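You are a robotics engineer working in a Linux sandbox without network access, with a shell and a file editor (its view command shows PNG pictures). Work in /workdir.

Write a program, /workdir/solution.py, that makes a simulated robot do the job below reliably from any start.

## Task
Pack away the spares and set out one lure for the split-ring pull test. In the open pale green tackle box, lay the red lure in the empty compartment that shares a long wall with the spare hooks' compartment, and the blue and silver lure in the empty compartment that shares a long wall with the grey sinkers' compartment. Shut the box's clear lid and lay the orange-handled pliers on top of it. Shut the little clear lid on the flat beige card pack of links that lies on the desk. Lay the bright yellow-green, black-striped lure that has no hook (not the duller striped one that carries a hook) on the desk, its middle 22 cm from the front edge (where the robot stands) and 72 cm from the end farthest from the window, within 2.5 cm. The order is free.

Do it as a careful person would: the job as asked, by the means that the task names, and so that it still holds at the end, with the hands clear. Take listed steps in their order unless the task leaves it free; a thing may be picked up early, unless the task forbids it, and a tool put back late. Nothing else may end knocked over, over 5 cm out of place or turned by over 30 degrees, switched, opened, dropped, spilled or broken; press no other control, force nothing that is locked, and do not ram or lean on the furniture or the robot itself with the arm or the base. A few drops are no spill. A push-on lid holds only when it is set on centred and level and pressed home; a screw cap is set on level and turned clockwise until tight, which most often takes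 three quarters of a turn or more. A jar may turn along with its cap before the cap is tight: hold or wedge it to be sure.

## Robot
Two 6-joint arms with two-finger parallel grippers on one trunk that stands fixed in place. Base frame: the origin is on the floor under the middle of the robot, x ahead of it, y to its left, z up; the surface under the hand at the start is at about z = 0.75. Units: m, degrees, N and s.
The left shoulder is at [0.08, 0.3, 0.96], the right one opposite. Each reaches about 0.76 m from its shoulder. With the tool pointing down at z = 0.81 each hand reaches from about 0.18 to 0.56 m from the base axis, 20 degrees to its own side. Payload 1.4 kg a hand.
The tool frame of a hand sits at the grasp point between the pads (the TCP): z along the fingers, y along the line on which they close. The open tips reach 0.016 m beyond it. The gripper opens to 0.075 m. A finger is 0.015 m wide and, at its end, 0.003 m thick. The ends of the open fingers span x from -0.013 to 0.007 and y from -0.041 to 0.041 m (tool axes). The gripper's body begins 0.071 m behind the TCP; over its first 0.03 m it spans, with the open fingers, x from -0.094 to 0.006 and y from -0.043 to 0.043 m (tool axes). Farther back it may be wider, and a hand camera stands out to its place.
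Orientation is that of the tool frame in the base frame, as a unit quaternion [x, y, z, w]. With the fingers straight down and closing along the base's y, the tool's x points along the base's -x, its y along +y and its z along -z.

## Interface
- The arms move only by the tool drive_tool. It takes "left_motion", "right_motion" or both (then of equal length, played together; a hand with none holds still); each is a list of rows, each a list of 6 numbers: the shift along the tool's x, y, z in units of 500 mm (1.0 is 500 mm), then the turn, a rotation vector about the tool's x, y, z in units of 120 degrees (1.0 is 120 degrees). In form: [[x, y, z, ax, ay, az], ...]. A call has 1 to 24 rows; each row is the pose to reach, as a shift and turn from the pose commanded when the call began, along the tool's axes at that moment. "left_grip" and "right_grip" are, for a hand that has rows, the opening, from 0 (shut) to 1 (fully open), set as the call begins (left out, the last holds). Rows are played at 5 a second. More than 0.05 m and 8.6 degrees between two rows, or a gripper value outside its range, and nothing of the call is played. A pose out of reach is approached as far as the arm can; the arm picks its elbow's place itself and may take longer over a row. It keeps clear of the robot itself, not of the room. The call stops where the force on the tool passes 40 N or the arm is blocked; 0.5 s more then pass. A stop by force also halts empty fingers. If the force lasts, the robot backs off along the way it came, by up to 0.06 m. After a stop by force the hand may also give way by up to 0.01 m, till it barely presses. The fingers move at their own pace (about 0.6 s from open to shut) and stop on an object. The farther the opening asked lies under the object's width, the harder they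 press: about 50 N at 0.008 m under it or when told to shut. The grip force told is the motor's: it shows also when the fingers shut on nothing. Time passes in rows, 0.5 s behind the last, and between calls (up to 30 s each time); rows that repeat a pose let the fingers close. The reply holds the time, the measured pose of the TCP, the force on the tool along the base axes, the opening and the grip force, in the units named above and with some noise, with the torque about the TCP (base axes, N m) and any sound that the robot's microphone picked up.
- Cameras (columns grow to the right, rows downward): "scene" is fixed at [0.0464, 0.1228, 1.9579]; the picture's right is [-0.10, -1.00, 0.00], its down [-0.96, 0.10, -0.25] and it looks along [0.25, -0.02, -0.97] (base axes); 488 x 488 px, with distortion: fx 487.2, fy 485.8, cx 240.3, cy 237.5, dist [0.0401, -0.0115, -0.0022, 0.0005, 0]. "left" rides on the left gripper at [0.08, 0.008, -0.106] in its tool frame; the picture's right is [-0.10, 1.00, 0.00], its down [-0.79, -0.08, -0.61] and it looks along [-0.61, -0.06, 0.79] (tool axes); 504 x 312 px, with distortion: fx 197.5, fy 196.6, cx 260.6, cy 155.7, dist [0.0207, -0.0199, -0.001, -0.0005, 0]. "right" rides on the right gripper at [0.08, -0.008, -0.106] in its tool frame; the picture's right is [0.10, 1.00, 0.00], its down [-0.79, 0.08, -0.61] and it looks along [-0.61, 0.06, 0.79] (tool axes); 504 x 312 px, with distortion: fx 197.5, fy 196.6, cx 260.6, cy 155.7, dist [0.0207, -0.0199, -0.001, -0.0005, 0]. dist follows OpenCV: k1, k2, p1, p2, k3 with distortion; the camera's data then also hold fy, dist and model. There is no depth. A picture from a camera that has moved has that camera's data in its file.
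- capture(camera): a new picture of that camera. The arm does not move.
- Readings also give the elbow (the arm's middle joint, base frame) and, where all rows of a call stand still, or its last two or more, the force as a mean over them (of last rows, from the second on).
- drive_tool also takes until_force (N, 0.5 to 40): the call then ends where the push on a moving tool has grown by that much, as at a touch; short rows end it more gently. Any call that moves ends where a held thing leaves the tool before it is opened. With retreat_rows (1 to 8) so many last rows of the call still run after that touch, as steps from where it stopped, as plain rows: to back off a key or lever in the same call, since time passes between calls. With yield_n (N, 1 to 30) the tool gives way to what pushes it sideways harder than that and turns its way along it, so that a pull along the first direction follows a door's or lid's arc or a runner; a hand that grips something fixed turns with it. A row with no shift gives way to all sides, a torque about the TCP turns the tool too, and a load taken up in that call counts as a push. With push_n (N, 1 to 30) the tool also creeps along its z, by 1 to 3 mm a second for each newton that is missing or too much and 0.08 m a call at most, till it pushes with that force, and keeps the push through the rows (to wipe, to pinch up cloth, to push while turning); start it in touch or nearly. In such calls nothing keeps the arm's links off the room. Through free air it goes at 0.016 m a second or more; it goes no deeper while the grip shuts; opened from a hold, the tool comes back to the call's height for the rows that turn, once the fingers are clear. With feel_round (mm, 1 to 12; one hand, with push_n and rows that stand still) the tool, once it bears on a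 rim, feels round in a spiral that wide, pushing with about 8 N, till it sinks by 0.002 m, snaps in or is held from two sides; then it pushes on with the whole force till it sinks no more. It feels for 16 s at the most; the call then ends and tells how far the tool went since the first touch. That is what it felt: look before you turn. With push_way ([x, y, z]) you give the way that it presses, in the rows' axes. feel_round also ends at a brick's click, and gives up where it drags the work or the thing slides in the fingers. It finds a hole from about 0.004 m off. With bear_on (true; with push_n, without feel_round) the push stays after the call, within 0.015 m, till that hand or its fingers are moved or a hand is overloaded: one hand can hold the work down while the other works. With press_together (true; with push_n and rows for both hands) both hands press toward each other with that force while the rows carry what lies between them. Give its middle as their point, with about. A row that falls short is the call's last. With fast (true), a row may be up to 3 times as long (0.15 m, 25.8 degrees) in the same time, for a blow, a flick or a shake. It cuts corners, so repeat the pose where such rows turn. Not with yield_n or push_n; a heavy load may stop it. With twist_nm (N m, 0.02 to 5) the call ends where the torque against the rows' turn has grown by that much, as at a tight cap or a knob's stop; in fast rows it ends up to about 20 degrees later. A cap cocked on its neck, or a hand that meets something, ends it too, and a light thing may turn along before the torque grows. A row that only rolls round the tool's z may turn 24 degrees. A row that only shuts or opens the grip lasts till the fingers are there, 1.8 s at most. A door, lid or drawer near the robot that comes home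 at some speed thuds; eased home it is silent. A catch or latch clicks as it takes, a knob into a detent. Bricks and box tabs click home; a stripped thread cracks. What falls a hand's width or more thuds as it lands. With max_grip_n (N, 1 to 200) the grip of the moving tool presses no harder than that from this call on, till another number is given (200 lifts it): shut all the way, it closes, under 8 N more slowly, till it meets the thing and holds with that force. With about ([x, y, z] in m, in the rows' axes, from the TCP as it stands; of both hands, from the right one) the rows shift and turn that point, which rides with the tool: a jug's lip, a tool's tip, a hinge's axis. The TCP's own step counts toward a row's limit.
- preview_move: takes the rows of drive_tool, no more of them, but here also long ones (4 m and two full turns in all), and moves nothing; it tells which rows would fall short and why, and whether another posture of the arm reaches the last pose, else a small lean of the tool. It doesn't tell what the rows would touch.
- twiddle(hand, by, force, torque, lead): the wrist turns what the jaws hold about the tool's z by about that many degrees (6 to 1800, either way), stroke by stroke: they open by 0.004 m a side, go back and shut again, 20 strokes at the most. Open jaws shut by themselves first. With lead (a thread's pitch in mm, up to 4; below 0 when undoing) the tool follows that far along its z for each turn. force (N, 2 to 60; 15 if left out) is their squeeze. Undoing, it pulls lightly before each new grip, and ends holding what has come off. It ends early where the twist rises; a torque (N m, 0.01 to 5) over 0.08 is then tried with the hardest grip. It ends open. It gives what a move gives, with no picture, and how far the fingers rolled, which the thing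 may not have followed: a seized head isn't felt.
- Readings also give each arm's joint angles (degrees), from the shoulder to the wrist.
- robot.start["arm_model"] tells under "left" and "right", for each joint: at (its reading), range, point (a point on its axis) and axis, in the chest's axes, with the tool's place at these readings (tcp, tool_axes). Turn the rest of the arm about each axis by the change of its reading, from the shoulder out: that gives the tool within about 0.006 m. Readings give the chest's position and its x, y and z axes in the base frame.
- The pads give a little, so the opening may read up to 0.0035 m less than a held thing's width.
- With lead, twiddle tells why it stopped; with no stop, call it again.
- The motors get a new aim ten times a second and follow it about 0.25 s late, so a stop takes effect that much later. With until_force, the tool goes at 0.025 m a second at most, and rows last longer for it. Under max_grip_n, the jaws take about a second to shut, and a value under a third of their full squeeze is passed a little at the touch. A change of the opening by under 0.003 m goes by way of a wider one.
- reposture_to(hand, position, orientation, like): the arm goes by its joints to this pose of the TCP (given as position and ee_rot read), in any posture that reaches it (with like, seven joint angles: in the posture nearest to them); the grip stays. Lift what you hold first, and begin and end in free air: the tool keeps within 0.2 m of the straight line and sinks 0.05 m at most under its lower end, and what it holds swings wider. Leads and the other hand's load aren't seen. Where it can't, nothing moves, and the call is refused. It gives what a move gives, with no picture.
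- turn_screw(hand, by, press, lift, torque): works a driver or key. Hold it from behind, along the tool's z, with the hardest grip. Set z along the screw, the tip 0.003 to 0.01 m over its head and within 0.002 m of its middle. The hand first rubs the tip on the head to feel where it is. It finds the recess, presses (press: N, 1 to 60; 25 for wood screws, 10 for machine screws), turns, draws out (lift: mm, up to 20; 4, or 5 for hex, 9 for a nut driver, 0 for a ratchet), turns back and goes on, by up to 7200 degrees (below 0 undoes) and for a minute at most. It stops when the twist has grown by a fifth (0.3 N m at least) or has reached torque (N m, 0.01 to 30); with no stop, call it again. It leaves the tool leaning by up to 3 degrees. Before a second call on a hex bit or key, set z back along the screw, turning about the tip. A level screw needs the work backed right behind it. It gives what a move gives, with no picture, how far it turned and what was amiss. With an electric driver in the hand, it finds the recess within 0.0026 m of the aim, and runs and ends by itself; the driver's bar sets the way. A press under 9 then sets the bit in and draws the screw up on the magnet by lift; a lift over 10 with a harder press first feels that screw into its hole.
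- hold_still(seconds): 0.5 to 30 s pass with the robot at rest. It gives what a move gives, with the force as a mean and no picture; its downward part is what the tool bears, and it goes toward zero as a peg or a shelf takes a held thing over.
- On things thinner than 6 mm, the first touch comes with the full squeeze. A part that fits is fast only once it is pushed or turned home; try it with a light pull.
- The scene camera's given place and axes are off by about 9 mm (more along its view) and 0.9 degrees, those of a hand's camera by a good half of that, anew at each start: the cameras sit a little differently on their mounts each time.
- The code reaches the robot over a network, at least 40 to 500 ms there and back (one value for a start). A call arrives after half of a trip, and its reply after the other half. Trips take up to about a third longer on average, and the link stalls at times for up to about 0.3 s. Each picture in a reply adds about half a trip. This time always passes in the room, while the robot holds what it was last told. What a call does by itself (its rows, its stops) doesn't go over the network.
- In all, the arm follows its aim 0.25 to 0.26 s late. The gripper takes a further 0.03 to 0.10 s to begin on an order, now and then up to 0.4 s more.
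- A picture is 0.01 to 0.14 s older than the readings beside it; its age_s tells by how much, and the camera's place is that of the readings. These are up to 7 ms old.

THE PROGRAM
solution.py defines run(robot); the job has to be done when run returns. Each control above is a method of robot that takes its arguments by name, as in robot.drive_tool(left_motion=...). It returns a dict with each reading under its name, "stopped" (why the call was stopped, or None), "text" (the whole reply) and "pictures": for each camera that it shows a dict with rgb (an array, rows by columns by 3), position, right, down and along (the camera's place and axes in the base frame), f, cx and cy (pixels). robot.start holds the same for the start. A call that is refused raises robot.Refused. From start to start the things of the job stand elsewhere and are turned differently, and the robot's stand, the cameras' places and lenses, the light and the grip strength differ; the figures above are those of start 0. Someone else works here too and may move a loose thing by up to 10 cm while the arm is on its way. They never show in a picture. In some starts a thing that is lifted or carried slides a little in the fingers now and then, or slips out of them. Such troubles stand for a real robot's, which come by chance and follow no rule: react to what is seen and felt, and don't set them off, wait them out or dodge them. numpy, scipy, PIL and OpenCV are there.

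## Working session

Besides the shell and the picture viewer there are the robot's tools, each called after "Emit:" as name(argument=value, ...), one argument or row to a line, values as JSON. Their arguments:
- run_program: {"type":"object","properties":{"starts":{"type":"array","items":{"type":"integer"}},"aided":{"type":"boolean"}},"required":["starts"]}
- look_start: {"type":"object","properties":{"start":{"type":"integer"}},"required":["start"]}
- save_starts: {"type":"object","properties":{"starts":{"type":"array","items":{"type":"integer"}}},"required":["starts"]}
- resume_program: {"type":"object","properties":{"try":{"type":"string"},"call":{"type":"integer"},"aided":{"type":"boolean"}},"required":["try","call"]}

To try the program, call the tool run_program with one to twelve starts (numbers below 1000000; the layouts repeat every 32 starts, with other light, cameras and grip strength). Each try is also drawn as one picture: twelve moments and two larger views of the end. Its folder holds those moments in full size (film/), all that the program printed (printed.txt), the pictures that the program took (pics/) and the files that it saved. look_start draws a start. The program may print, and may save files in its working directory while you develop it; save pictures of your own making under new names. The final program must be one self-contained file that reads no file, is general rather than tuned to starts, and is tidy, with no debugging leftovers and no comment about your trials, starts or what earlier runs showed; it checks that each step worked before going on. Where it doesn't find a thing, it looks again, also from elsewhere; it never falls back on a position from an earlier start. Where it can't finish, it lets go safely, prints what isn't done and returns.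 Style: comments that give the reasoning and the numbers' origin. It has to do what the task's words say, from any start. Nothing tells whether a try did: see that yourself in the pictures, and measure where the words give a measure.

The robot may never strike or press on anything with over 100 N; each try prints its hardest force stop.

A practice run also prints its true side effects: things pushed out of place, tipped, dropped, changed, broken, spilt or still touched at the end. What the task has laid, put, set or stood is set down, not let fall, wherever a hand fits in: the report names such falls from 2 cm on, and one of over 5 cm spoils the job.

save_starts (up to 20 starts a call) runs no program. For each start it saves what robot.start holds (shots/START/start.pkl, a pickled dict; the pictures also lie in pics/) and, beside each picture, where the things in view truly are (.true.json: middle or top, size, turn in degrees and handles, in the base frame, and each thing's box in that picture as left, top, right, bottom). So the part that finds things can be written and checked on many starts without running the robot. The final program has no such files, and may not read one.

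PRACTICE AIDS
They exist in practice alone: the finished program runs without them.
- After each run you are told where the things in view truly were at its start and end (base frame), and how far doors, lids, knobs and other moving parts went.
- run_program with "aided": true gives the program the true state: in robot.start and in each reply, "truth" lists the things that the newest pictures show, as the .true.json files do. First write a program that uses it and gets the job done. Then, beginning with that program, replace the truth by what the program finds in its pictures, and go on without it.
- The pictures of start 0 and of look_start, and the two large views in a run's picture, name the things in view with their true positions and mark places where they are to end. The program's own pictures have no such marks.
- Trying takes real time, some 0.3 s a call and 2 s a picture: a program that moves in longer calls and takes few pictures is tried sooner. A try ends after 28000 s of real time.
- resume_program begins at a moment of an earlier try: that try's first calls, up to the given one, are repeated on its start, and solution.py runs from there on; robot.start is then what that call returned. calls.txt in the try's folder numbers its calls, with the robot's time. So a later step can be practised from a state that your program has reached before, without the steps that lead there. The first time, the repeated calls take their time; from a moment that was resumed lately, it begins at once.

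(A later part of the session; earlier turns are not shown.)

```bash
cd /workdir && cat build.sh && ./build.sh && wc -l src/* solution.py && cat src/80_job.py
```

```text
#!/bin/bash
cd /workdir
if [ "$1" = final ]; then cat src/*.py > solution.py; else cat src/*.py dev_head.py > solution.py; fi
python -m py_compile solution.py && wc -l solution.py
2124 solution.py
   136 src/10_geometry.py
   202 src/20_views.py
   243 src/30_calibration.py
   160 src/35_things.py
   218 src/40_finding.py
   114 src/50_planning.py
   237 src/55_grasps.py
   166 src/60_arm.py
   225 src/70_desk.py
   326 src/80_job.py
  2124 solution.py
  4151 total
# ---------------------------------------------------------------------------------------------
# The job
# ---------------------------------------------------------------------------------------------

LURE_FROM_FRONT, LURE_FROM_END = 0.22, 0.72
LURE_WITHIN = 0.013  # half of the task's 2.5 cm; the other half is left for errors of measuring
ATTEMPTS = 5


class Job(Desk):
    """Each step does nothing if it is done already, and raises Trouble if it has not worked. So any
    surprise is met in one way: back off, see afresh where things lie, and do the step again."""

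    def __init__(self, robot):
        super().__init__(robot)
        self.muddled = False
        self.missed = None  # where a thing was last looked for in vain

    def attempt(self, step):
        for _ in range(ATTEMPTS):
            try:
                if self.muddled:
                    self.recover()
                step()
                return True
            except Trouble as trouble:
                print(f"Trouble: {trouble}.")
                self.muddled = True
        return False

    def recover(self):
        for arm in self.arms:
            arm.back_off()
            if arm.hold is not None:
                self.set_aside(arm)
        if self.scene is not None:
            self.things.clear()
            self.survey()
        self.muddled = False

    def sighting(self, name, expected, seen):
        """The thing as a close look has shown it. Glare or the arm itself may hide it from there:
        if it is missed a second time, after a survey has found it unmoved, that place holds."""
        if seen is None:
            missed, self.missed = self.missed, expected
            if missed is None or not missed.lies_as(expected, 0.008, 5 * DEG):
                raise Trouble(f"cannot see the {name} in the place expected")
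        return seen or expected

    # Taking and laying

    def best_grasp(self, thing, site):
        """(cost, arm, grasp) for moving the thing to the site in one go."""
        blocks = self.blocks(thing.kind, self.box.compartment_at(thing.centre))
        best = np.inf, None, None
        for arm in self.arms_for(thing.centre, site.centre):
            cost, grasp = plan_grasp(arm.chain, thing, blocks, site)
            if cost < best[0]:
                best = cost, arm, grasp
            if cost < EASY:
                break
        return best

    def plan_move(self, thing, site):
        """(arm, grasp, stop): where no one grasp serves, the thing goes by way of a free stop."""
        cost, arm, grasp = self.best_grasp(thing, site)
        if cost > DOABLE:
            self.survey()
            for stop in itertools.islice(self.free_sites(thing.kind, (thing.centre + site.centre) / 2), 16):
                first = self.best_grasp(thing, stop)
                there = Thing(thing.kind, stop.at(-thing.kind.middle, 0, thing.kind.thickness / 2), stop.yaw)
                if first[0] < DOABLE and self.best_grasp(there, site)[0] < DOABLE - 0.5:
                    return *first[1:], stop
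        if cost > HOPELESS:
            raise Trouble(f"no hand can bring the {thing.kind.name} to its place")
        return arm, grasp, None

    def take(self, arm, kind, grasp):
        """Pick the thing up. It is looked at twice on the way down; if it no longer lies as the
        grasp was planned for, the answer is False."""
        planned = self.things[kind]
        self.make_way_for(arm)
        arm.grip = grasp[0] / FULL_OPENING
        arm.travel(grasp_stroke(arm.chain, planned, *grasp).hover, self.blocks())
        trim = None
        for heights, shift in (([0.025], 0.015), ([0.01, 0.0], 0.008)):
            thing = self.things[kind] = self.sighting(kind.name, planned, self.spot(arm.look(), kind))
            if not thing.lies_as(planned, shift, 15 * DEG):
                arm.back_off()
                return False
            planned = thing
            trim = arm.descend(grasp_stroke(arm.chain, thing, *grasp), heights, trim)
        # Under 8 N the jaws shut slowly, and do not roll a rounded lure onto its edge.
        arm.set_jaws(0.0, max_grip_n=7)
        if thing.grip_x > 0:  # that has shut the open pliers, to be taken afresh where they balance
            arm.set_jaws(0.0, max_grip_n=15)
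            arm.set_jaws(grasp[0])
            arm.back_off()
            self.spot(arm.look(), kind)
            return False
        arm.set_jaws(0.0, max_grip_n=kind.squeeze)
        if not THINNEST < arm.opening < kind.width + 0.012:
            arm.set_jaws(grasp[0])
            raise Trouble(f"the jaws did not close on the {kind.name}")
        arm.hold = Hold(self.things.pop(kind), *arm.pose, arm.opening)
        arm.back_off()
        return True

    def lay(self, arm, site_now):
        """Lay the held thing on the site that site_now gives, which moves with the box."""
        kind = arm.hold.kind
        for _ in range(3):
            site = site_now()
            cost, laying = plan_laying(arm.chain, arm.hold, site)
            if cost > HOPELESS:
                raise Trouble(f"there is no room to lay the {kind.name} as it is held")
            arm.travel(laying_stroke(arm.chain, arm.hold, site, *laying).hover, self.blocks())
            view = arm.look()
            if self.box.compartment_at(site.centre):
                self.sighting("box", self.box, self.track_box(view) or self.track_box(self.glance()))
            if site_now().lies_as(site, 0.008, 4 * DEG):
                break
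        else:
            raise Trouble("the box does not stay put")
        stroke = laying_stroke(arm.chain, arm.hold, site_now(), *laying)
        arm.descend(stroke, [0.035, 0.015, 0.0])
        self.let_go(arm)
        self.spot(arm.look(), kind)

    def let_go(self, arm):
        hold, arm.hold = arm.hold, None
        p, R = arm.pose
        along = R @ hold.axes[:, 0]
        self.things[hold.kind] = Thing(hold.kind, p + R @ hold.centre, np.arctan2(along[1], along[0]))
        arm.set_jaws(arm.opening + RELEASE + 0.002)  # the pads had given by 2 mm
        arm.back_off()

    def set_aside(self, arm):
        """Lay what the hand holds on the nearest free site that it can reach."""
        for site in itertools.islice(self.free_sites(arm.hold.kind, arm.pose[0]), 16):
            if plan_laying(arm.chain, arm.hold, site)[0] < DOABLE:
                return self.lay(arm, lambda: site)
        raise Trouble(f"there is no free place for the {arm.hold.kind.name}")

    def bring(self, kind, site_now, is_there):
        """Move the thing until it is seen to be there."""
        for _ in range(5):
            thing = self.thing(kind)
            if is_there(thing):
                return
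            arm, grasp, stop = self.plan_move(thing, site_now())
            if kind in self.things and self.take(arm, kind, grasp):
                self.lay(arm, site_now if stop is None else lambda: stop)
                if kind not in self.things:
                    self.survey()
        raise Trouble(f"the {kind.name} has not come to lie in its place")

    # Lids

    def swing(self, track, owner, end, overlap):
        """Swing the lid of the box or the pack to the angle end with a fingertip: (arm, Push).
        track finds the lid's owner anew in a picture."""
        for _ in range(3):
            plans = [(*plan_push(arm.chain, owner.lid, end, overlap, [owner.body()]), arm)
                     for arm in self.arms_for(owner.centre)]
            cost, push, arm = min(plans + [(2 * HOPELESS, None, None)], key=lambda plan: plan[0])
            if push is None:
                raise Trouble("no hand can reach the lid")
            self.make_way_for(arm)
            arm.set_jaws(0.0)
            arm.travel(push.q[0], self.blocks())
            planned, owner = owner, self.sighting("lid", owner, track(arm.look()) or track(self.glance()))
            if owner.lies_as(planned, 0.006, 4 * DEG) and abs(owner.lid.angle - planned.lid.angle) < 6 * DEG:
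                arm.way_back = push.p[0], push.R[0]
                arm.follow(push.q[1:], 0.05)
                return arm, push
        raise Trouble("the lid does not stay put")

    def shut(self, track, owner, overlap):
        """Swing the lid down and press it home; the answer is whether it was heard to snap in. The
        arm is soft: aiming 14 and 28 mm under the lid presses with some 7 and 14 N. If the lid was
        home before, the fingertip must at least rest at its height."""
        arm, push = self.swing(track, owner, 0.0, overlap)
        p, R = push.p[-1], push.R[-1]
        arm.way_back = p + 0.04 * UP, R
        sounds = arm.sounds
        for depth in (0.014, 0.028):
            arm.glide(p - depth * UP, R, 0.03)
            if arm.sounds > sounds:
                break
        snapped = arm.sounds > sounds
        if not snapped and abs(p[2] - 0.002 - arm.pose[0][2]) > 0.004:
            raise Trouble("the lid did not go home")
        arm.back_off()
        return snapped

    # The steps

    def get_bearings(self):
        if self.scene is None:
            self.calibrate()
            self.survey()
        self.inspect_box()
        self.find_edges()

    def pack_lure(self, kind, neighbour):
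        # The compartments' long walls run along the box's x, so such neighbours differ in y.
        x, y = next(signs for signs, held in self.held_in.items() if held == neighbour)
        signs = x, -y

        def site(box=None):
            box = box or self.box
            return Site(box.compartment(signs), box.yaw, (0.008, 0.015), 35 * DEG, box.blocks(signs))

        def is_there(lure):
            ends = lure.at(kind.stations[[0, -1]], 0) - self.box.compartment(signs)
            return np.all(np.abs(ends @ self.box.axes)[:, :2] < TackleBox.COMPARTMENT / 2 + 0.004)

        lure = self.thing(kind)
        if is_there(lure):
            return
        if self.box.is_shut():
            raise Trouble("the box's lid has fallen shut")
        # An upright lid crowds the hand. It is opened wider if that helps, but stays 6 degrees
        # (13 mm at the finger) short of its stop, where the box would slide.
        wide = TackleBox(self.box.centre, self.box.yaw, TackleBox.LID_STOP - 6 * DEG)
        if self.box.lid.angle < wide.lid.angle - 6 * DEG:
            cost = self.best_grasp(lure, site())[0]
            if cost > EASY and self.best_grasp(lure, site(wide))[0] < cost - 0.4:
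                arm, _ = self.swing(self.track_box, self.box, wide.lid.angle, (0.022, 0.022))
                self.box.lid.angle = wide.lid.angle
                arm.back_off()
        self.bring(kind, site, is_there)

    def pack_red_lure(self):
        self.pack_lure(RED, "hooks")

    def pack_blue_lure(self):
        self.pack_lure(BLUE, "sinkers")

    def shut_box(self):
        # With the arms parked, the scene camera shows whether both lures are still in.
        if not self.box.is_shut():
            self.survey()
            self.pack_red_lure()
            self.pack_blue_lure()
            self.see_lid()
        self.shut(self.track_box, self.box, (0.018, 0.022))
        self.box.lid.angle = 0.0
        self.see_lid()
        if not self.box.is_shut():
            raise Trouble("the box's lid is still open")

    def lay_pliers(self):
        def site():
            return Site(self.box.at(0, 0, TackleBox.LID_TOP), self.box.yaw, (0.012, 0.015), 50 * DEG, [])

        # With their middle 40 mm or more from the lid's edges, the pliers cannot tip off.
        self.bring(PLIERS, site, lambda pliers: np.all(
            np.abs(self.box.local(pliers.middle())[:2]) < TackleBox.SIZE[:2] / 2 - 0.04))

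    def shut_pack(self):
        # Its lid is too clear to be seen, so a push that brings no snap is made once more.
        for _ in range(2):
            self.pack = self.pack or self.seek("pack of links", find_pack)
            if not any(self.track_pack(view) for view in self.looks_at(self.pack.corners(), 0.2)):
                self.pack = None
                raise Trouble("the pack of links is not where it was")
            if self.shut(self.track_pack, self.pack, (0.012, 0.01)):
                break
        self.pack.lid.angle = 0.0

    def set_out_lure(self):
        goal = self.point_at(LURE_FROM_FRONT, LURE_FROM_END)
        yaw = self.thing(LIME).yaw
        self.bring(LIME, lambda: Site(goal, yaw, (0.002, 0.002), 45 * DEG, self.blocks(LIME)),
                   lambda lure: np.hypot(*(lure.middle() - goal)[:2]) < LURE_WITHIN)

    def check_again(self):
        """With the hands clear, see that the two things that lie in the open are still in place."""
        self.survey()
        self.lay_pliers()
        self.set_out_lure()

    def clear_hands(self):
        """Leave the hands empty and away from the things. What could not be set aside is lowered
        till it touches, where it is."""
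        self.muddled = False
        for arm in self.arms:
            arm.back_off()
            if arm.hold is not None:
                arm.way_back = p, R = arm.pose
                with contextlib.suppress(Trouble):
                    arm.glide(np.r_[p[:2], DESK_Z], R, 0.025, until_force=8)
                if arm.hold is not None:
                    self.let_go(arm)
        self.make_way_for(None)


def run(robot):
    job = Job(robot)
    red, blue, box, pliers, pack, lure = steps = [
        ("lay the red lure beside the hooks", job.pack_red_lure),
        ("lay the blue and silver lure beside the sinkers", job.pack_blue_lure),
        ("shut the box", job.shut_box),
        ("lay the pliers on its lid", job.lay_pliers),
        ("shut the pack of links", job.shut_pack),
        # This comes last, as the pliers may lie on the lure's place.
        ("set out the yellow-green lure", job.set_out_lure)]
    needs = {box: [red, blue], pliers: [box]}
    done = []
    if job.attempt(job.get_bearings):
        for step in steps:
            if all(need in done for need in needs.get(step, [])) and job.attempt(step[1]):
                done.append(step)
        if done == steps and not job.attempt(job.check_again):
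            print("Not sure that the pliers and the yellow-green lure are still in place.")
    if job.muddled:
        job.attempt(job.recover)
    for _ in range(ATTEMPTS):
        with contextlib.suppress(Trouble):
            job.clear_hands()
            break
    for step in steps:
        if step not in done:
            print(f"Not done: {step[0]}.")
```

```bash
cd /workdir && cat src/60_arm.py src/70_desk.py
```

```text
# ---------------------------------------------------------------------------------------------
# Moving an arm
# ---------------------------------------------------------------------------------------------

THINNEST = 0.006  # jaws shut closer than this hold nothing: a lure on its edge is 11 mm thick


class Arm:
    """One arm. p, R and q are its true pose and posture as the calibration has them; aim is the
    pose last commanded, from which drive_tool counts its rows."""

    def __init__(self, robot, side, chain, calibration):
        self.robot, self.side, self.chain, self.calibration = robot, side, chain, calibration
        self.sign = 1 if side == "left" else -1
        self.read(robot.start)
        self.aim = self.read_pose
        self.grip = 1.0
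        self.parking = chain.inverse(np.array([0.2, self.sign * 0.58, 1.0]),
                                     tool_axes(self.sign * 63 * DEG, 15 * DEG))[0]
        self.hold = None
        self.way_back = None  # the pose from which it came down to its work
        self.sounds = 0  # how many of its calls brought a click or a thud

    def read(self, reply):
        self.readings = np.radians(reply[self.side + "_joint angles"])[Chain.JOINTS]
        self.read_pose = (np.array(reply[self.side + "_position"], float),
                          Rotation.from_quat(reply[self.side + "_ee_rot"]).as_matrix())
        self.opening = reply[self.side + "_opening"]

    @property
    def pose(self):
        return self.calibration.corrected(self.side, self.readings, *self.read_pose)

    @property
    def q(self):
        return self.readings + self.calibration.joint_error(self.side, self.readings)

    def spheres(self):
        hand = hand_spheres(max(self.opening, self.grip * FULL_OPENING), 0.012)
        return hand if self.hold is None else np.vstack([hand, self.hold.spheres()])

    def drive(self, poses, **options):
        """One call of drive_tool through these commanded poses."""
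        p, R = self.aim
        rows = [[*map(float, R.T @ (to_p - p) / 0.5), *map(float, rotvec(R.T @ to_R) / (120 * DEG))]
                for to_p, to_R in poses]
        try:
            reply = self.robot.drive_tool(**{self.side + "_motion": rows, self.side + "_grip": self.grip}, **options)
        except self.robot.Refused as refusal:
            raise Trouble(f"a move of the {self.side} arm was refused: {refusal}")
        self.read(reply)
        self.aim = self.read_pose if reply["stopped"] else poses[-1]
        self.sounds += "click" in reply["text"] or "thud" in reply["text"]
        if self.hold is not None and self.opening < THINNEST:
            name, self.hold = self.hold.kind.name, None
            raise Trouble(f"the {name} slipped out of the fingers")
        if reply["stopped"]:
            raise Trouble(f"the {self.side} arm was stopped: {reply['stopped']}")

    def follow(self, postures, speed, trim=np.zeros(6), **options):
        """Go through true postures at up to this speed, easing in and out. By the end, the command
        is off by trim (shift and turn, base axes)."""
        p, R = self.calibration.command(self.side, np.asarray(postures))
        p = np.vstack([self.aim[0], p + trim[:3]])
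        R = np.concatenate([self.aim[1][None], rot(trim[3:]) @ R])
        turns = rotvec(R[1:] @ transposed(R[:-1]))
        # Rows are played at 5 a second and may be 8.6 degrees apart.
        rows = np.r_[0, np.cumsum(np.maximum(np.linalg.norm(np.diff(p, axis=0), axis=1) / (speed / 5),
                                             np.linalg.norm(turns, axis=1) / (8 * DEG)) + 1e-6)]
        calls = int(np.ceil(rows[-1] / 20))
        share = rows[-1] / calls
        pace = np.ones(int(np.ceil(share)) + 2)
        pace[[0, -1]] = 0.5
        for call in range(calls):
            along = np.interp(share * (call + np.cumsum(pace) / pace.sum()), rows, np.arange(len(rows)))
            index = np.minimum(along.astype(int), len(turns) - 1)
            poses = [(p[i] + part * (p[i + 1] - p[i]), rot(part * turns[i]) @ R[i])
                     for i, part in zip(index, along - index)]
            self.drive(poses + poses[-1:] * (call == calls - 1), **options)

    def glide(self, p, R, speed=0.08, trim=np.zeros(6), **options):
        """Go straight to a true pose."""
        from_p, from_R = self.pose
        steps = int(np.ceil(np.linalg.norm(p - from_p) / 0.02 + 0.01))
        share = np.arange(1, steps + 1)[:, None] / steps
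        postures, _ = self.chain.inverse(from_p + share * (p - from_p),
                                         rot(share * rotvec(R @ from_R.T)) @ from_R, self.q)
        self.follow(postures, speed, trim, **options)

    def miss(self, p, R):
        now_p, now_R = self.pose
        return np.r_[p - now_p, rotvec(R @ now_R.T)]

    def travel(self, posture, blocks, margin=0.025):
        """Go to a posture round the blocks, 25 mm or more over the desk. A load is carried low and
        slowly, so that it falls only a little if it slips."""
        route = find_route(self.chain, self.q, posture, self.spheres(), blocks, DESK_Z + 0.01, margin,
                           self.hold is not None)
        self.follow(route[1:], 0.2 if self.hold is None else 0.12)
        self.way_back = None
        miss = self.miss(*self.chain.forward(posture)[:2])
        if np.linalg.norm(miss[:3]) > 0.04:
            raise Trouble(f"the {self.side} arm fell short of its pose")
        # The robot does not tell its aim, and after a stop that is only known roughly. Drawing it
        # a third of the way to where the hand came to rest mends that, and the arm's sag too.
        (p, R), (read_p, read_R) = self.aim, self.read_pose
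        self.aim = p + (read_p - p) / 3, rot(rotvec(read_R @ R.T) / 3) @ R

    def park(self, blocks):
        """Go beside the trunk, out of the other arm's way and the scene camera's."""
        if np.linalg.norm(self.q - self.parking) > 10 * DEG:
            self.travel(self.parking, blocks)

    def descend(self, stroke, heights, trim=None):
        """Go down the stroke by stages. Friction holds the joints back by the same amount as long
        as they keep their way, so what one stage misses by is added to the next one's command.
        That leaves under 4 mm; a hand that stays higher has come down on something."""
        self.way_back = stroke.p + HOVER * stroke.rise, stroke.R
        for height in heights:
            p = stroke.p + height * stroke.rise
            self.glide(p, stroke.R, 0.05, np.zeros(6) if trim is None else trim)
            miss = self.miss(p, stroke.R)
            if -miss[2] > (0.013 if trim is None else 0.008):
                raise Trouble(f"the {self.side} hand met something on its way down")
            trim = miss if trim is None else trim + miss
        return trim

    def back_off(self):
        if self.way_back is not None:
            pose, self.way_back = self.way_back, None
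            self.glide(*pose, 0.05)

    def set_jaws(self, opening, **options):
        self.grip = float(np.clip(opening / FULL_OPENING, 0, 1))
        self.drive([self.aim] * 3, **options)

    def look(self):
        """A picture from the hand's camera with its true pose and the hand masked out."""
        view = View(self.robot.capture(camera=self.side)["pictures"][self.side])
        p, R = self.read_pose
        view.mount = R.T @ (view.p - p), R.T @ view.R  # as read, in the tool's frame
        read = view.p, view.R
        view.p, view.R = self.calibration.mounted(self.side, *view.mount)
        for side in (-1, 1):
            for z in ([TIP_Z, -0.012], [-0.012, -0.056, -0.075]):
                view.hide(finger_corners(self.opening, side, z).reshape(-1, 3), 10)
        view.hide(np.array([(x, y, -0.061) for x in (-0.1, 0.01) for y in (-0.065, 0.065)]
                           + [(-0.02, y, -0.12) for y in (-0.065, 0.065)]), 8)
        if self.hold is not None:
            view.hide(self.hold.corners(), 10)
        view.p, view.R = read
        view.read_colours()
        view.fitted = self.calibration.locate(self.side, self.readings, view)
        return view

    def hide_in(self, view):
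        """Mark as hidden what the arm covers in the scene camera's picture."""
        centres, radii = arm_spheres(self.chain, self.q, self.spheres())
        joints = self.chain.forward(self.q)[2]
        links = np.linspace(joints[1:3], joints[2:4], 10).reshape(-1, 3)  # upper arm and forearm
        centres, radii = np.vstack([centres, links]), np.r_[radii, np.full(len(links), 0.045)]
        sizes = (radii + 0.012) * view.K[0, 0] / np.linalg.norm(centres - view.p, axis=1)
        for (u, v), size in zip(view.project(centres), sizes):
            cv2.circle(view.clear, (int(u), int(v)), int(size), 0, -1)


# ---------------------------------------------------------------------------------------------
# Keeping track of what lies where
# ---------------------------------------------------------------------------------------------

# Until the box is known, the hands keep above anything as tall as its open lid.
HEADROOM = Block((0.65, 0.0, DESK_Z), np.eye(3), (0.8, 1.4, 2 * 0.19))

# The left hand's poses for the calibration, mirrored for the right: x, y, then yaw, pitch and roll in
# degrees. They turn each joint as far both ways as the desk stays in view.
CALIBRATION_POSES = [(0.33, 0.36, 10, 5, 0), (0.44, 0.30, -80, -10, 20),
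                     (0.44, 0.20, 65, 5, -25), (0.36, 0.12, -25, 15, 0)]

# Where the hands look for what the scene camera does not show; each look covers about 0.3 m.
LOOKOUTS = [(0.40, -0.38), (0.40, -0.12), (0.58, -0.25), (0.40, 0.12), (0.40, 0.36), (0.58, 0.12)]


class Desk:
    """The two arms, and what is known of the desk and the things on it."""

    def __init__(self, robot):
        self.robot = robot
        chest = np.array(robot.start["chest position"])
        chains = {side: Chain(robot.start["arm_model"][side], chest) for side in ("left", "right")}
        self.calibration = Calibration(chains)
        self.arms = [Arm(robot, side, chain, self.calibration) for side, chain in chains.items()]
        self.scene = None  # the scene camera's last picture with the arms parked
        self.box = self.pack = self.front = self.end = None
        self.held_in = {}  # what the box's compartments held at first
        self.things = {}

    def blocks(self, without=None, into=None):
        """What is in the hands' way, but for one kind of thing and the room in one compartment."""
        blocks = [HEADROOM] if self.box is None else self.box.blocks(into)
        blocks += [] if self.pack is None else self.pack.blocks()
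        return blocks + [thing.block() for kind, thing in self.things.items() if kind is not without]

    def arms_for(self, *points):
        """The arms in whose reach the points may lie, the nearer first. Pointing down, a hand
        works up to some 0.6 m from its shoulder."""
        def span(arm):
            return max(np.hypot(*(point - arm.chain.points[0])[:2]) for point in points)

        return [arm for arm in sorted(self.arms, key=span) if span(arm) < 0.66]

    def make_way_for(self, arm):
        for other in self.arms:
            if other is not arm:
                other.park(self.blocks())

    def glance(self):
        """A picture from the scene camera."""
        view = View(self.robot.capture(camera="scene")["pictures"]["scene"])
        if self.calibration.map is not None:
            view.p, view.R = self.calibration.map.view.p, self.calibration.map.view.R
        for arm in self.arms:
            arm.hide_in(view)
        view.read_colours()
        return view

    def looks_at(self, points, height, count=3):
        """Pictures of the points from a hand, each from another place."""
        tried = []
        arm = max(self.arms, key=lambda arm: arm.sign * points.mean(0)[1])
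        self.make_way_for(arm)
        for _ in range(count):
            cost, posture = plan_look(arm.chain, arm.q, points, height, arm.spheres(), self.blocks(), tried)
            if cost < 2 * HOPELESS:
                arm.travel(posture, self.blocks())
                view = arm.look()
                tried.append(view.p)
                yield view

    def seek(self, name, finder):
        """What the finder makes of the scene picture or, failing that, of the hands' pictures."""
        def views():
            yield self.scene
            for x, y in LOOKOUTS:
                yield from self.looks_at(np.array([(x, y, DESK_Z)]), 0.3, 1)

        for view in views():
            found = finder(view)
            if found is not None:
                return found
        raise Trouble(f"cannot find the {name}")

    def calibrate(self):
        for arm in self.arms:
            if arm.pose[0][2] < 0.97:  # it may start right beside the open lid
                arm.glide(np.r_[arm.pose[0][:2], 1.0], arm.pose[1], 0.12)
            arm.grip = 0.7
            arm.park([HEADROOM])
        self.calibration.map = self.calibration.map or DeskMap(self.glance())
        for arm in self.arms:
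            views = []
            for x, y, yaw, pitch, roll in CALIBRATION_POSES:
                axes = tool_axes(arm.sign * yaw * DEG, pitch * DEG, arm.sign * roll * DEG)
                arm.travel(arm.chain.inverse(np.array([x, arm.sign * y, 1.0]), axes)[0], [HEADROOM])
                views.append(arm.look())
            if sum(view.fitted for view in views) < 2:
                raise Trouble(f"the {arm.side} hand's pictures do not match the desk's grain")
            self.calibration.see_finger_tips(arm.side, views, arm.opening)
            arm.park([HEADROOM])

    def survey(self):
        """Park the arms and see afresh where everything lies."""
        self.make_way_for(None)
        self.scene = self.glance()
        self.track_pack(self.scene)
        if self.box is not None:
            self.track_box(self.scene)
        packed = self.box is not None and self.box.is_shut()
        for kind in (LIME, PLIERS) if packed else (RED, BLUE, LIME, PLIERS):
            self.spot(self.scene, kind)

    def surface(self, point):
        if self.box is None or self.box.compartment_at(point) is None:
            return DESK_Z
        return DESK_Z + (TackleBox.LID_TOP if self.box.is_shut() else TackleBox.FLOOR)

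    def spot(self, view, kind):
        """The thing as the picture shows it, or None; what was known of it is dropped."""
        last = self.things.pop(kind, None)
        surface = DESK_Z if last is None else self.surface(last.centre)
        if last is not None:
            last = Thing(kind, np.r_[last.centre[:2], surface + kind.thickness / 2], last.yaw)
        thing = find_thing(view, kind, surface, last)
        if thing is not None and self.surface(thing.centre) != surface:
            thing = find_thing(view, kind, self.surface(thing.centre))
        if thing is not None:
            self.things[kind] = thing
        return thing

    def thing(self, kind):
        return self.things.get(kind) or self.seek(kind.name, lambda view: self.spot(view, kind))

    def track_pack(self, view):
        pack = find_pack(view, self.pack)
        self.pack = pack or self.pack
        return pack

    def track_box(self, view):
        floor = find_box(view, self.box)
        if floor is None:
            return None
        self.box = TackleBox(floor.centre, self.box.yaw + wrapped(floor.yaw - self.box.yaw, np.pi), self.box.lid.angle)
        angle = lid_angle(view, self.box)
        if angle is not None:
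            self.box.lid.angle = angle
        return self.box

    def see_lid(self):
        """Look till the catch shows the lid's angle. From over the box it is clear of the floor."""
        self.survey()
        for view in itertools.chain([self.scene], self.looks_at(self.box.corners(), 0.26)):
            if self.track_box(view) and lid_angle(view, self.box) is not None:
                return

    def inspect_box(self):
        """Find the box, the side of its hinge, and the compartments of the hooks and the sinkers."""
        def opened(view, floor):
            for yaw in (floor.yaw, floor.yaw + np.pi):
                angle = lid_angle(view, TackleBox(floor.centre, yaw, 0.0))
                if angle is not None and angle > 60 * DEG:
                    return TackleBox(floor.centre, yaw, angle)
            return None

        floor = self.seek("tackle box", find_box)
        self.box = self.box or opened(self.scene, floor)
        points = TackleBox(floor.centre, floor.yaw, 0.0).corners()
        if self.box is None:  # the catch may stand over either long side
            points = np.vstack([points, floor.at(0, np.array([-0.085, 0.085]), 0.18)])
        for view in self.looks_at(points, 0.26, 5):
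            floor = find_box(view, floor) or floor
            self.box = self.box or opened(view, floor)
            if self.box is not None and self.track_box(view):
                for signs in TackleBox.COMPARTMENTS:
                    self.held_in[signs] = contents(view, self.box, signs) or self.held_in.get(signs)
                found = list(self.held_in.values())
                if found.count("hooks") == found.count("sinkers") == 1:
                    return
        raise Trouble("cannot make out the box's hinge and what it holds")

    def find_edges(self):
        """The desk's front edge and its end farthest from the window, which is on the robot's left."""
        x, y = np.eye(3)[:2]

        def edge(name, start, along, inward, length, reach):
            def views():
                yield self.scene
                for shift in (0.0, -0.6 * reach, 0.6 * reach):
                    ends = start + shift * inward + np.outer([0, length], along)
                    yield from self.looks_at(ends, 0.3, 1)

            for view in views():
                found = find_edge(view, start, along, inward, length, reach)
                if found is not None:
                    return found
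            raise Trouble(f"cannot find the desk's {name}")

        self.front = edge("front edge", np.array([0.3, -0.35, DESK_Z]), y, x, 0.7, 0.15)
        # Only the end's first 0.22 m are used: farther back, a cabinet of like wood adjoins it.
        self.end = edge("end", np.array([self.front[0][0] + 0.01, -0.58, DESK_Z]), x, y, 0.22, 0.18)

    def point_at(self, from_front, from_end):
        """The point on the desk at these distances from its two edges, which are square."""
        (front, back), (end, _) = self.front, self.end
        left = np.cross(UP, back)
        middle = end + 0.11 * np.cross(self.end[1], UP)  # of the stretch that was seen
        return front + from_front * back + ((middle - front) @ left + from_end) * left

    def free_sites(self, kind, near):
        """Sites on bare wood with 25 mm to spare round the thing, the nearest first."""
        room = band(kind.outline(), -0.025, 1, 0.008)
        places = [Placed((x, y, DESK_Z), yaw) for x in np.arange(0.33, 0.55, 0.035)
                  for y in np.arange(-0.4, 0.41, 0.05) for yaw in np.arange(4) * 45 * DEG]
        places.sort(key=lambda place: np.linalg.norm(place.centre - near))
        bare = self.scene.paint(wooden) * ramp(self.scene.light, -0.9, -0.7)
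        for place in places:
            points = place.at(room[:, 0] - kind.middle, room[:, 1])
            if (self.scene.sample(bare, points[None]).mean() > 0.96
                    and np.min((points - self.front[0]) @ self.front[1]) > 0
                    and min(block.distance(points).min() for block in self.blocks(kind)) > 0):
                yield Site(place.centre, place.yaw, (0.005, 0.005), 10 * DEG, self.blocks(kind))
```

Emit:
run_program(
  starts=[4,34,9,10,11,12],
  aided=true,
)

```text
start 4: the program ran to its end; ended at 356 s after 125 calls; force stops 0; side effects: none; picture: runs/012_start4/film.png
truly, at the start (base frame, m): red lure middle [0.37, 0.042, 0.756], turned 124.0 degrees; back left tackle box compartment top [0.461, -0.134, 0.753], turned -105.0 degrees; blue lure middle [0.415, -0.353, 0.756], turned 3.0 degrees; back right tackle box compartment top [0.436, -0.229, 0.753], turned -105.0 degrees; tackle box lid middle [0.492, -0.193, 0.858], turned to 95.0 degrees (shut 0.0, open 115.0); link pack lid middle [0.46, 0.247, 0.782], turned to 100.0 degrees (shut 0.0, open 170.0); pliers middle [0.541, 0.073, 0.758], turned -105.0 degrees; tackle box middle [0.415, -0.173, 0.768], turned -105.0 degrees; lime lure middle [0.407, 0.148, 0.756], turned -90.0 degrees; desk front top [0.435, 0.02, 0.75], turned -90.0 degrees; tackle box catch middle [0.489, -0.192, 0.931], turned to -0.0 degrees (shut 0.0, open 30.0); large sinker middle [0.351, -0.23, 0.765], turned -105.0 degrees; small link pack middle [0.45, 0.25, 0.754], turned -90.0 degrees; middle sinker middle [0.379, -0.215, 0.764], turned -105.0 degrees; small sinker middle [0.366, -0.186, 0.762], turned -105.0 degrees; treble hook middle [0.397, -0.132,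 0.76], turned -125.0 degrees
truly, at the end (base frame, m): red lure middle [0.468, -0.137, 0.759], turned -109.0 degrees; back left tackle box compartment top [0.463, -0.134, 0.753], turned -105.0 degrees; blue lure middle [0.438, -0.238, 0.759], turned 87.0 degrees; back right tackle box compartment top [0.438, -0.229, 0.753], turned -105.0 degrees; tackle box lid middle [0.417, -0.173, 0.788], turned to -0.0 degrees (shut 0.0, open 115.0); link pack lid middle [0.492, 0.247, 0.76], turned to -0.0 degrees (shut 0.0, open 170.0); pliers middle [0.407, -0.172, 0.797], turned -105.0 degrees; tackle box middle [0.417, -0.173, 0.768], turned -105.0 degrees; lime lure middle [0.521, 0.12, 0.756], turned -91.0 degrees; desk front top [0.435, 0.02, 0.75], turned -90.0 degrees; laptop charger middle [0.375, 0.84, 0.8], turned -90.0 degrees; large sinker middle [0.352, -0.23, 0.765], turned -105.0 degrees
truly, parts that move: tackle box lid turns from 0 (shut) to 115 (open) degrees: 95 at the start, -0 to 115 on the way, -0 at the end; link pack lid turns from 0 (shut) to 170 (open) degrees: 100 at the start, -0 to 100 on the way, -0 at the end; tackle box catch turns from 0 (shut) to 30 (open) degrees: -0 at the start, -0 to 6.6 on the way, -0 at the end; scale hook turns from -100 (shut) to 100 (open) degrees: -0.1 at the start, -0.1 to -0.1 on the way, -0.1 at the end; battery lid turns from 0 (shut) to 120 (open) degrees: -0 at the start, -0 to -0 on the way, -0 at the end; scale unit button slides from 0 (shut) to 2 (open) mm: -0 at the start, -0 to -0 on the way, -0 at the end; battery lid catch turns from 0 (shut) to 30 (open) degrees: -0 at the start, -0 to -0 on the way, -0 at the end; scale power button slides from 0 (shut) to 2 (open) mm: -0 at the start, -0 to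 -0 on the way, -0 at the end

start 34: the program ran to its end; ended at 390 s after 128 calls; force stops 0; side effects: none; picture: runs/012_start34/film.png
truly, at the start (base frame, m): red lure middle [0.354, -0.008, 0.756], turned -7.0 degrees; back left tackle box compartment top [0.484, -0.142, 0.753], turned -101.0 degrees; blue lure middle [0.396, -0.447, 0.756], turned 150.0 degrees; back right tackle box compartment top [0.465, -0.238, 0.753], turned -101.0 degrees; tackle box lid middle [0.518, -0.199, 0.858], turned to 95.0 degrees (shut 0.0, open 115.0); link pack lid middle [0.46, 0.247, 0.782], turned to 100.0 degrees (shut 0.0, open 170.0); pliers middle [0.523, 0.043, 0.758], turned -93.0 degrees; tackle box middle [0.44, -0.183, 0.768], turned -101.0 degrees; lime lure middle [0.376, 0.149, 0.756], turned -90.0 degrees; desk front top [0.435, 0.02, 0.75], turned -90.0 degrees; large sinker middle [0.38, -0.244, 0.765], turned -101.0 degrees; middle sinker middle [0.407, -0.227, 0.764], turned -101.0 degrees; small link pack middle [0.45, 0.25, 0.754], turned -90.0 degrees; tackle box catch middle [0.515, -0.198, 0.931], turned to -0.0 degrees (shut 0.0, open 30.0); small sinker middle [0.392, -0.199, 0.762], turned -101.0 degrees; treble hook middle [0.42, -0.143, 0.76], turned -121.0 degrees
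truly, at the end (base frame, m): red lure middle [0.491, -0.141, 0.759], turned 81.0 degrees; back left tackle box compartment top [0.483, -0.141, 0.753], turned -101.0 degrees; blue lure middle [0.473, -0.244, 0.759], turned -98.0 degrees; back right tackle box compartment top [0.464, -0.237, 0.753], turned -101.0 degrees; tackle box lid middle [0.44, -0.182, 0.788], turned to -0.0 degrees (shut 0.0, open 115.0); link pack lid middle [0.491, 0.246, 0.76], turned to -0.0 degrees (shut 0.0, open 170.0); pliers middle [0.434, -0.181, 0.797], turned -101.0 degrees; tackle box middle [0.44, -0.182, 0.768], turned -101.0 degrees; lime lure middle [0.522, 0.127, 0.756], turned 91.0 degrees; desk front top [0.435, 0.02, 0.75], turned -90.0 degrees; laptop charger middle [0.375, 0.84, 0.8], turned -90.0 degrees; large sinker middle [0.379, -0.244, 0.765], turned -101.0 degrees
truly, parts that move: tackle box lid turns from 0 (shut) to 115 (open) degrees: 95 at the start, -0 to 115 on the way, -0 at the end; link pack lid turns from 0 (shut) to 170 (open) degrees: 100 at the start, -0 to 100 on the way, -0 at the end; tackle box catch turns from 0 (shut) to 30 (open) degrees: -0 at the start, -0 to 6.1 on the way, -0 at the end; scale hook turns from -100 (shut) to 100 (open) degrees: -0.1 at the start, -0.1 to -0.1 on the way, -0.1 at the end; battery lid turns from 0 (shut) to 120 (open) degrees: -0 at the start, -0 to -0 on the way, -0 at the end; scale power button slides from 0 (shut) to 2 (open) mm: -0 at the start, -0 to -0 on the way, -0 at the end; scale unit button slides from 0 (shut) to 2 (open) mm: -0 at the start, -0 to -0 on the way, -0 at the end; link pack catch turns from 0 (shut) to 30 (open) degrees: -0 at the start, -0 to -0 on the way, -0 at the end

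start 9: the program ran to its end; ended at 375 s after 124 calls; force stops 0; side effects: none; picture: runs/012_start9/film.png
truly, at the start (base frame, m): red lure middle [0.401, 0.074, 0.756], turned -44.0 degrees; back left tackle box compartment top [0.484, -0.081, 0.753], turned -90.0 degrees; blue lure middle [0.414, -0.35, 0.756], turned 151.0 degrees; back right tackle box compartment top [0.484, -0.179, 0.753], turned -90.0 degrees; tackle box lid middle [0.528, -0.13, 0.858], turned to 95.0 degrees (shut 0.0, open 115.0); link pack lid middle [0.46, 0.297, 0.782], turned to 100.0 degrees (shut 0.0, open 170.0); pliers middle [0.502, 0.157, 0.758], turned 91.0 degrees; tackle box middle [0.449, -0.13, 0.768], turned -90.0 degrees; lime lure middle [0.392, 0.204, 0.756], turned -90.0 degrees; desk front top [0.435, 0.07, 0.75], turned -90.0 degrees; small link pack middle [0.45, 0.3, 0.754], turned -90.0 degrees; large sinker middle [0.402, -0.202, 0.765], turned -90.0 degrees; middle sinker middle [0.425, -0.18, 0.764], turned -90.0 degrees; small sinker middle [0.405, -0.155, 0.762], turned -90.0 degrees; tackle box catch middle [0.526, -0.13, 0.931], turned to -0.0 degrees (shut 0.0, open 30.0); treble hook middle [0.412, -0.06, 0.76], turned -80.0 degrees
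truly, at the end (base frame, m): red lure middle [0.493, -0.082, 0.759], turned 92.0 degrees; back left tackle box compartment top [0.486, -0.081, 0.753], turned -90.0 degrees; blue lure middle [0.496, -0.178, 0.759], turned -92.0 degrees; back right tackle box compartment top [0.487, -0.179, 0.753], turned -90.0 degrees; tackle box lid middle [0.452, -0.13, 0.788], turned to -0.0 degrees (shut 0.0, open 115.0); link pack lid middle [0.494, 0.297, 0.76], turned to -0.0 degrees (shut 0.0, open 170.0); pliers middle [0.459, -0.12, 0.797], turned 107.0 degrees; tackle box middle [0.451, -0.13, 0.768], turned -90.0 degrees; lime lure middle [0.524, 0.17, 0.756], turned -90.0 degrees; desk front top [0.435, 0.07, 0.75], turned -90.0 degrees
truly, parts that move: tackle box lid turns from 0 (shut) to 115 (open) degrees: 95 at the start, -0 to 108 on the way, -0 at the end; link pack lid turns from 0 (shut) to 170 (open) degrees: 100 at the start, -0 to 100 on the way, -0 at the end; tackle box catch turns from 0 (shut) to 30 (open) degrees: -0 at the start, -0 to -0 on the way, -0 at the end; scale hook turns from -100 (shut) to 100 (open) degrees: -0.1 at the start, -0.1 to -0.1 on the way, -0.1 at the end; battery lid turns from 0 (shut) to 120 (open) degrees: -0 at the start, -0 to -0 on the way, -0 at the end; scale power button slides from 0 (shut) to 2 (open) mm: -0 at the start, -0 to -0 on the way, -0 at the end; link pack catch turns from 0 (shut) to 30 (open) degrees: -0 at the start, -0 to -0 on the way, -0 at the end; scale unit button slides from 0 (shut) to 2 (open) mm: -0 at the start, -0 to -0 on the way, -0 at the end

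start 10: the program ran to its end; ended at 396 s after 121 calls; force stops 0; side effects: none; picture: runs/012_start10/film.png
truly, at the start (base frame, m): red lure middle [0.429, -0.021, 0.756], turned -92.0 degrees; back left tackle box compartment top [0.527, -0.208, 0.753], turned -130.0 degrees; blue lure middle [0.466, -0.436, 0.756], turned -42.0 degrees; back right tackle box compartment top [0.463, -0.283, 0.753], turned -130.0 degrees; tackle box lid middle [0.529, -0.274, 0.858], turned to 95.0 degrees (shut 0.0, open 115.0); link pack lid middle [0.51, 0.247, 0.782], turned to 100.0 degrees (shut 0.0, open 170.0); pliers middle [0.581, 0.087, 0.758], turned 61.0 degrees; tackle box middle [0.468, -0.223, 0.768], turned -130.0 degrees; lime lure middle [0.455, 0.129, 0.756], turned -90.0 degrees; desk front top [0.485, 0.02, 0.75], turned -90.0 degrees; large sinker middle [0.386, -0.248, 0.765], turned -130.0 degrees; middle sinker middle [0.418, -0.246, 0.764], turned -130.0 degrees; small link pack middle [0.5, 0.25, 0.754], turned -90.0 degrees; small sinker middle [0.418, -0.214, 0.762], turned -130.0 degrees; tackle box catch middle [0.527, -0.273, 0.931], turned to -0.0 degrees (shut 0.0, open 30.0); treble hook middle [0.47, -0.179, 0.76], turned -150.0 degrees
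truly, at the end (base frame, m): red lure middle [0.532, -0.206, 0.759], turned -133.0 degrees; back left tackle box compartment top [0.526, -0.206, 0.753], turned -129.0 degrees; blue lure middle [0.463, -0.287, 0.759], turned 63.0 degrees; back right tackle box compartment top [0.464, -0.282, 0.753], turned -129.0 degrees; tackle box lid middle [0.468, -0.222, 0.788], turned to -0.0 degrees (shut 0.0, open 115.0); link pack lid middle [0.539, 0.246, 0.76], turned to -0.0 degrees (shut 0.0, open 170.0); pliers middle [0.466, -0.209, 0.797], turned -124.0 degrees; tackle box middle [0.468, -0.222, 0.768], turned -129.0 degrees; lime lure middle [0.572, 0.124, 0.756], turned 96.0 degrees; desk front top [0.485, 0.02, 0.75], turned -90.0 degrees; laptop charger middle [0.425, 0.84, 0.8], turned -90.0 degrees
truly, parts that move: tackle box lid turns from 0 (shut) to 115 (open) degrees: 95 at the start, -0 to 95.6 on the way, -0 at the end; link pack lid turns from 0 (shut) to 170 (open) degrees: 100 at the start, -0 to 100 on the way, -0 at the end; tackle box catch turns from 0 (shut) to 30 (open) degrees: -0 at the start, -0 to 4.4 on the way, -0 at the end; scale hook turns from -100 (shut) to 100 (open) degrees: -0.1 at the start, -0.1 to -0.1 on the way, -0.1 at the end; battery lid turns from 0 (shut) to 120 (open) degrees: -0 at the start, -0 to -0 on the way, -0 at the end; scale ring turns from -100 (shut) to 100 (open) degrees: 15.1 at the start, 15.1 to 15.1 on the way, 15.1 at the end; load stem slides from -1 (shut) to 6 (open) mm: -0 at the start, -0 to -0 on the way, -0 at the end; battery lid catch turns from 0 (shut) to 30 (open) degrees: -0 at the start, -0 to -0 on the way, -0 at the end

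start 11: the program ran to its end; ended at 400 s after 124 calls; force stops 0; side effects: none; picture: runs/012_start11/film.png
truly, at the start (base frame, m): red lure middle [0.36, 0.068, 0.756], turned -64.0 degrees; back left tackle box compartment top [0.438, -0.085, 0.753], turned -41.0 degrees; blue lure middle [0.395, -0.329, 0.756], turned -147.0 degrees; back right tackle box compartment top [0.511, -0.15, 0.753], turned -41.0 degrees; tackle box lid middle [0.504, -0.084, 0.858], turned to 95.0 degrees (shut 0.0, open 115.0); link pack lid middle [0.46, 0.297, 0.782], turned to 100.0 degrees (shut 0.0, open 170.0); pliers middle [0.524, 0.095, 0.758], turned -33.0 degrees; tackle box middle [0.451, -0.144, 0.768], turned -41.0 degrees; lime lure middle [0.397, 0.171, 0.756], turned -90.0 degrees; desk front top [0.435, 0.07, 0.75], turned -90.0 degrees; small link pack middle [0.45, 0.3, 0.754], turned -90.0 degrees; large sinker middle [0.475, -0.227, 0.765], turned -41.0 degrees; small sinker middle [0.441, -0.193, 0.762], turned -41.0 degrees; middle sinker middle [0.473, -0.195, 0.764], turned -41.0 degrees; treble hook middle [0.407, -0.141, 0.76], turned -61.0 degrees; treble hook middle [0.374, -0.126, 0.76], turned -31.0 degrees
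truly, at the end (base frame, m): red lure middle [0.442, -0.077, 0.759], turned -48.0 degrees; blue lure middle [0.519, -0.15, 0.759], turned 133.0 degrees; back right tackle box compartment top [0.511, -0.15, 0.753], turned -41.0 degrees; tackle box lid middle [0.452, -0.143, 0.788], turned to -0.0 degrees (shut 0.0, open 115.0); link pack lid middle [0.49, 0.296, 0.76], turned to -0.0 degrees (shut 0.0, open 170.0); pliers middle [0.439, -0.142, 0.797], turned -45.0 degrees; tackle box middle [0.452, -0.144, 0.768], turned -41.0 degrees; lime lure middle [0.521, 0.169, 0.756], turned -89.0 degrees; desk front top [0.435, 0.07, 0.75], turned -90.0 degrees; small link pack middle [0.454, 0.299, 0.754], turned -91.0 degrees
truly, parts that move: tackle box lid turns from 0 (shut) to 115 (open) degrees: 95 at the start, -0 to 95.1 on the way, -0 at the end; link pack lid turns from 0 (shut) to 170 (open) degrees: 100 at the start, -0 to 100 on the way, -0 at the end; tackle box catch turns from 0 (shut) to 30 (open) degrees: -0 at the start, -0 to 6.1 on the way, -0 at the end; scale hook turns from -100 (shut) to 100 (open) degrees: -0.1 at the start, -0.1 to -0.1 on the way, -0.1 at the end; battery lid turns from 0 (shut) to 120 (open) degrees: -0 at the start, -0 to -0 on the way, -0 at the end; scale power button slides from 0 (shut) to 2 (open) mm: -0 at the start, -0 to -0 on the way, -0 at the end; scale unit button slides from 0 (shut) to 2 (open) mm: -0 at the start, -0 to -0 on the way, -0 at the end; scale zero button slides from 0 (shut) to 2 (open) mm: -0 at the start, -0 to -0 on the way, -0 at the end

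start 12: the program ran to its end; ended at 453 s after 153 calls; force stops 0; side effects: none; picture: runs/012_start12/film.png
truly, at the start (base frame, m): red lure middle [0.32, 0.111, 0.756], turned 17.0 degrees; back left tackle box compartment top [0.344, -0.036, 0.753], turned 15.0 degrees; blue lure middle [0.339, -0.304, 0.756], turned -147.0 degrees; back right tackle box compartment top [0.439, -0.01, 0.753], turned 15.0 degrees; tackle box lid middle [0.38, 0.02, 0.858], turned to 95.0 degrees (shut 0.0, open 115.0); link pack lid middle [0.41, 0.347, 0.782], turned to 100.0 degrees (shut 0.0, open 170.0); pliers middle [0.487, 0.177, 0.758], turned 97.0 degrees; tackle box middle [0.4, -0.057, 0.768], turned 15.0 degrees; lime lure middle [0.357, 0.226, 0.756], turned -90.0 degrees; desk front top [0.385, 0.12, 0.75], turned -90.0 degrees; link pack catch middle [0.41, 0.347, 0.801], turned to -0.0 degrees (shut 0.0, open 30.0); small link pack middle [0.4, 0.35, 0.754], turned -90.0 degrees; treble hook middle [0.343, -0.111, 0.76], turned 25.0 degrees; treble hook middle [0.373, -0.093, 0.76], turned -5.0 degrees; small sinker middle [0.436, -0.093, 0.762], turned 15.0 degrees; large sinker middle [0.482, -0.084, 0.765], turned 15.0 degrees
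truly, at the end (base frame, m): red lure middle [0.341, -0.025, 0.759], turned 6.0 degrees; blue lure middle [0.437, -0.004, 0.759], turned -167.0 degrees; back right tackle box compartment top [0.438, -0.008, 0.753], turned 15.0 degrees; tackle box lid middle [0.4, -0.055, 0.788], turned to -0.0 degrees (shut 0.0, open 115.0); link pack lid middle [0.445, 0.348, 0.76], turned to -0.0 degrees (shut 0.0, open 170.0); pliers middle [0.407, -0.061, 0.797], turned 12.0 degrees; tackle box middle [0.4, -0.055, 0.768], turned 15.0 degrees; lime lure middle [0.473, 0.228, 0.756], turned 88.0 degrees; desk front top [0.385, 0.12, 0.75], turned -90.0 degrees; small link pack middle [0.409, 0.353, 0.754], turned -93.0 degrees; laptop charger middle [0.325, 0.94, 0.8], turned -90.0 degrees
truly, parts that move: tackle box lid turns from 0 (shut) to 115 (open) degrees: 95 at the start, -0 to 95.5 on the way, -0 at the end; link pack lid turns from 0 (shut) to 170 (open) degrees: 100 at the start, -0 to 100 on the way, -0 at the end; link pack catch turns from 0 (shut) to 30 (open) degrees: -0 at the start, -0 to -0 on the way, -0 at the end; tackle box catch turns from 0 (shut) to 30 (open) degrees: -0 at the start, -0 to 4.7 on the way, -0 at the end; scale hook turns from -100 (shut) to 100 (open) degrees: -0.1 at the start, -0.1 to -0.1 on the way, -0.1 at the end; battery lid turns from 0 (shut) to 120 (open) degrees: -0 at the start, -0 to -0 on the way, -0 at the end; scale power button slides from 0 (shut) to 2 (open) mm: -0 at the start, -0 to -0 on the way, -0 at the end; scale zero button slides from 0 (shut) to 2 (open) mm: -0 at the start, -0 to -0 on the way, -0 at the end
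Trouble: the box does not stay put.
```

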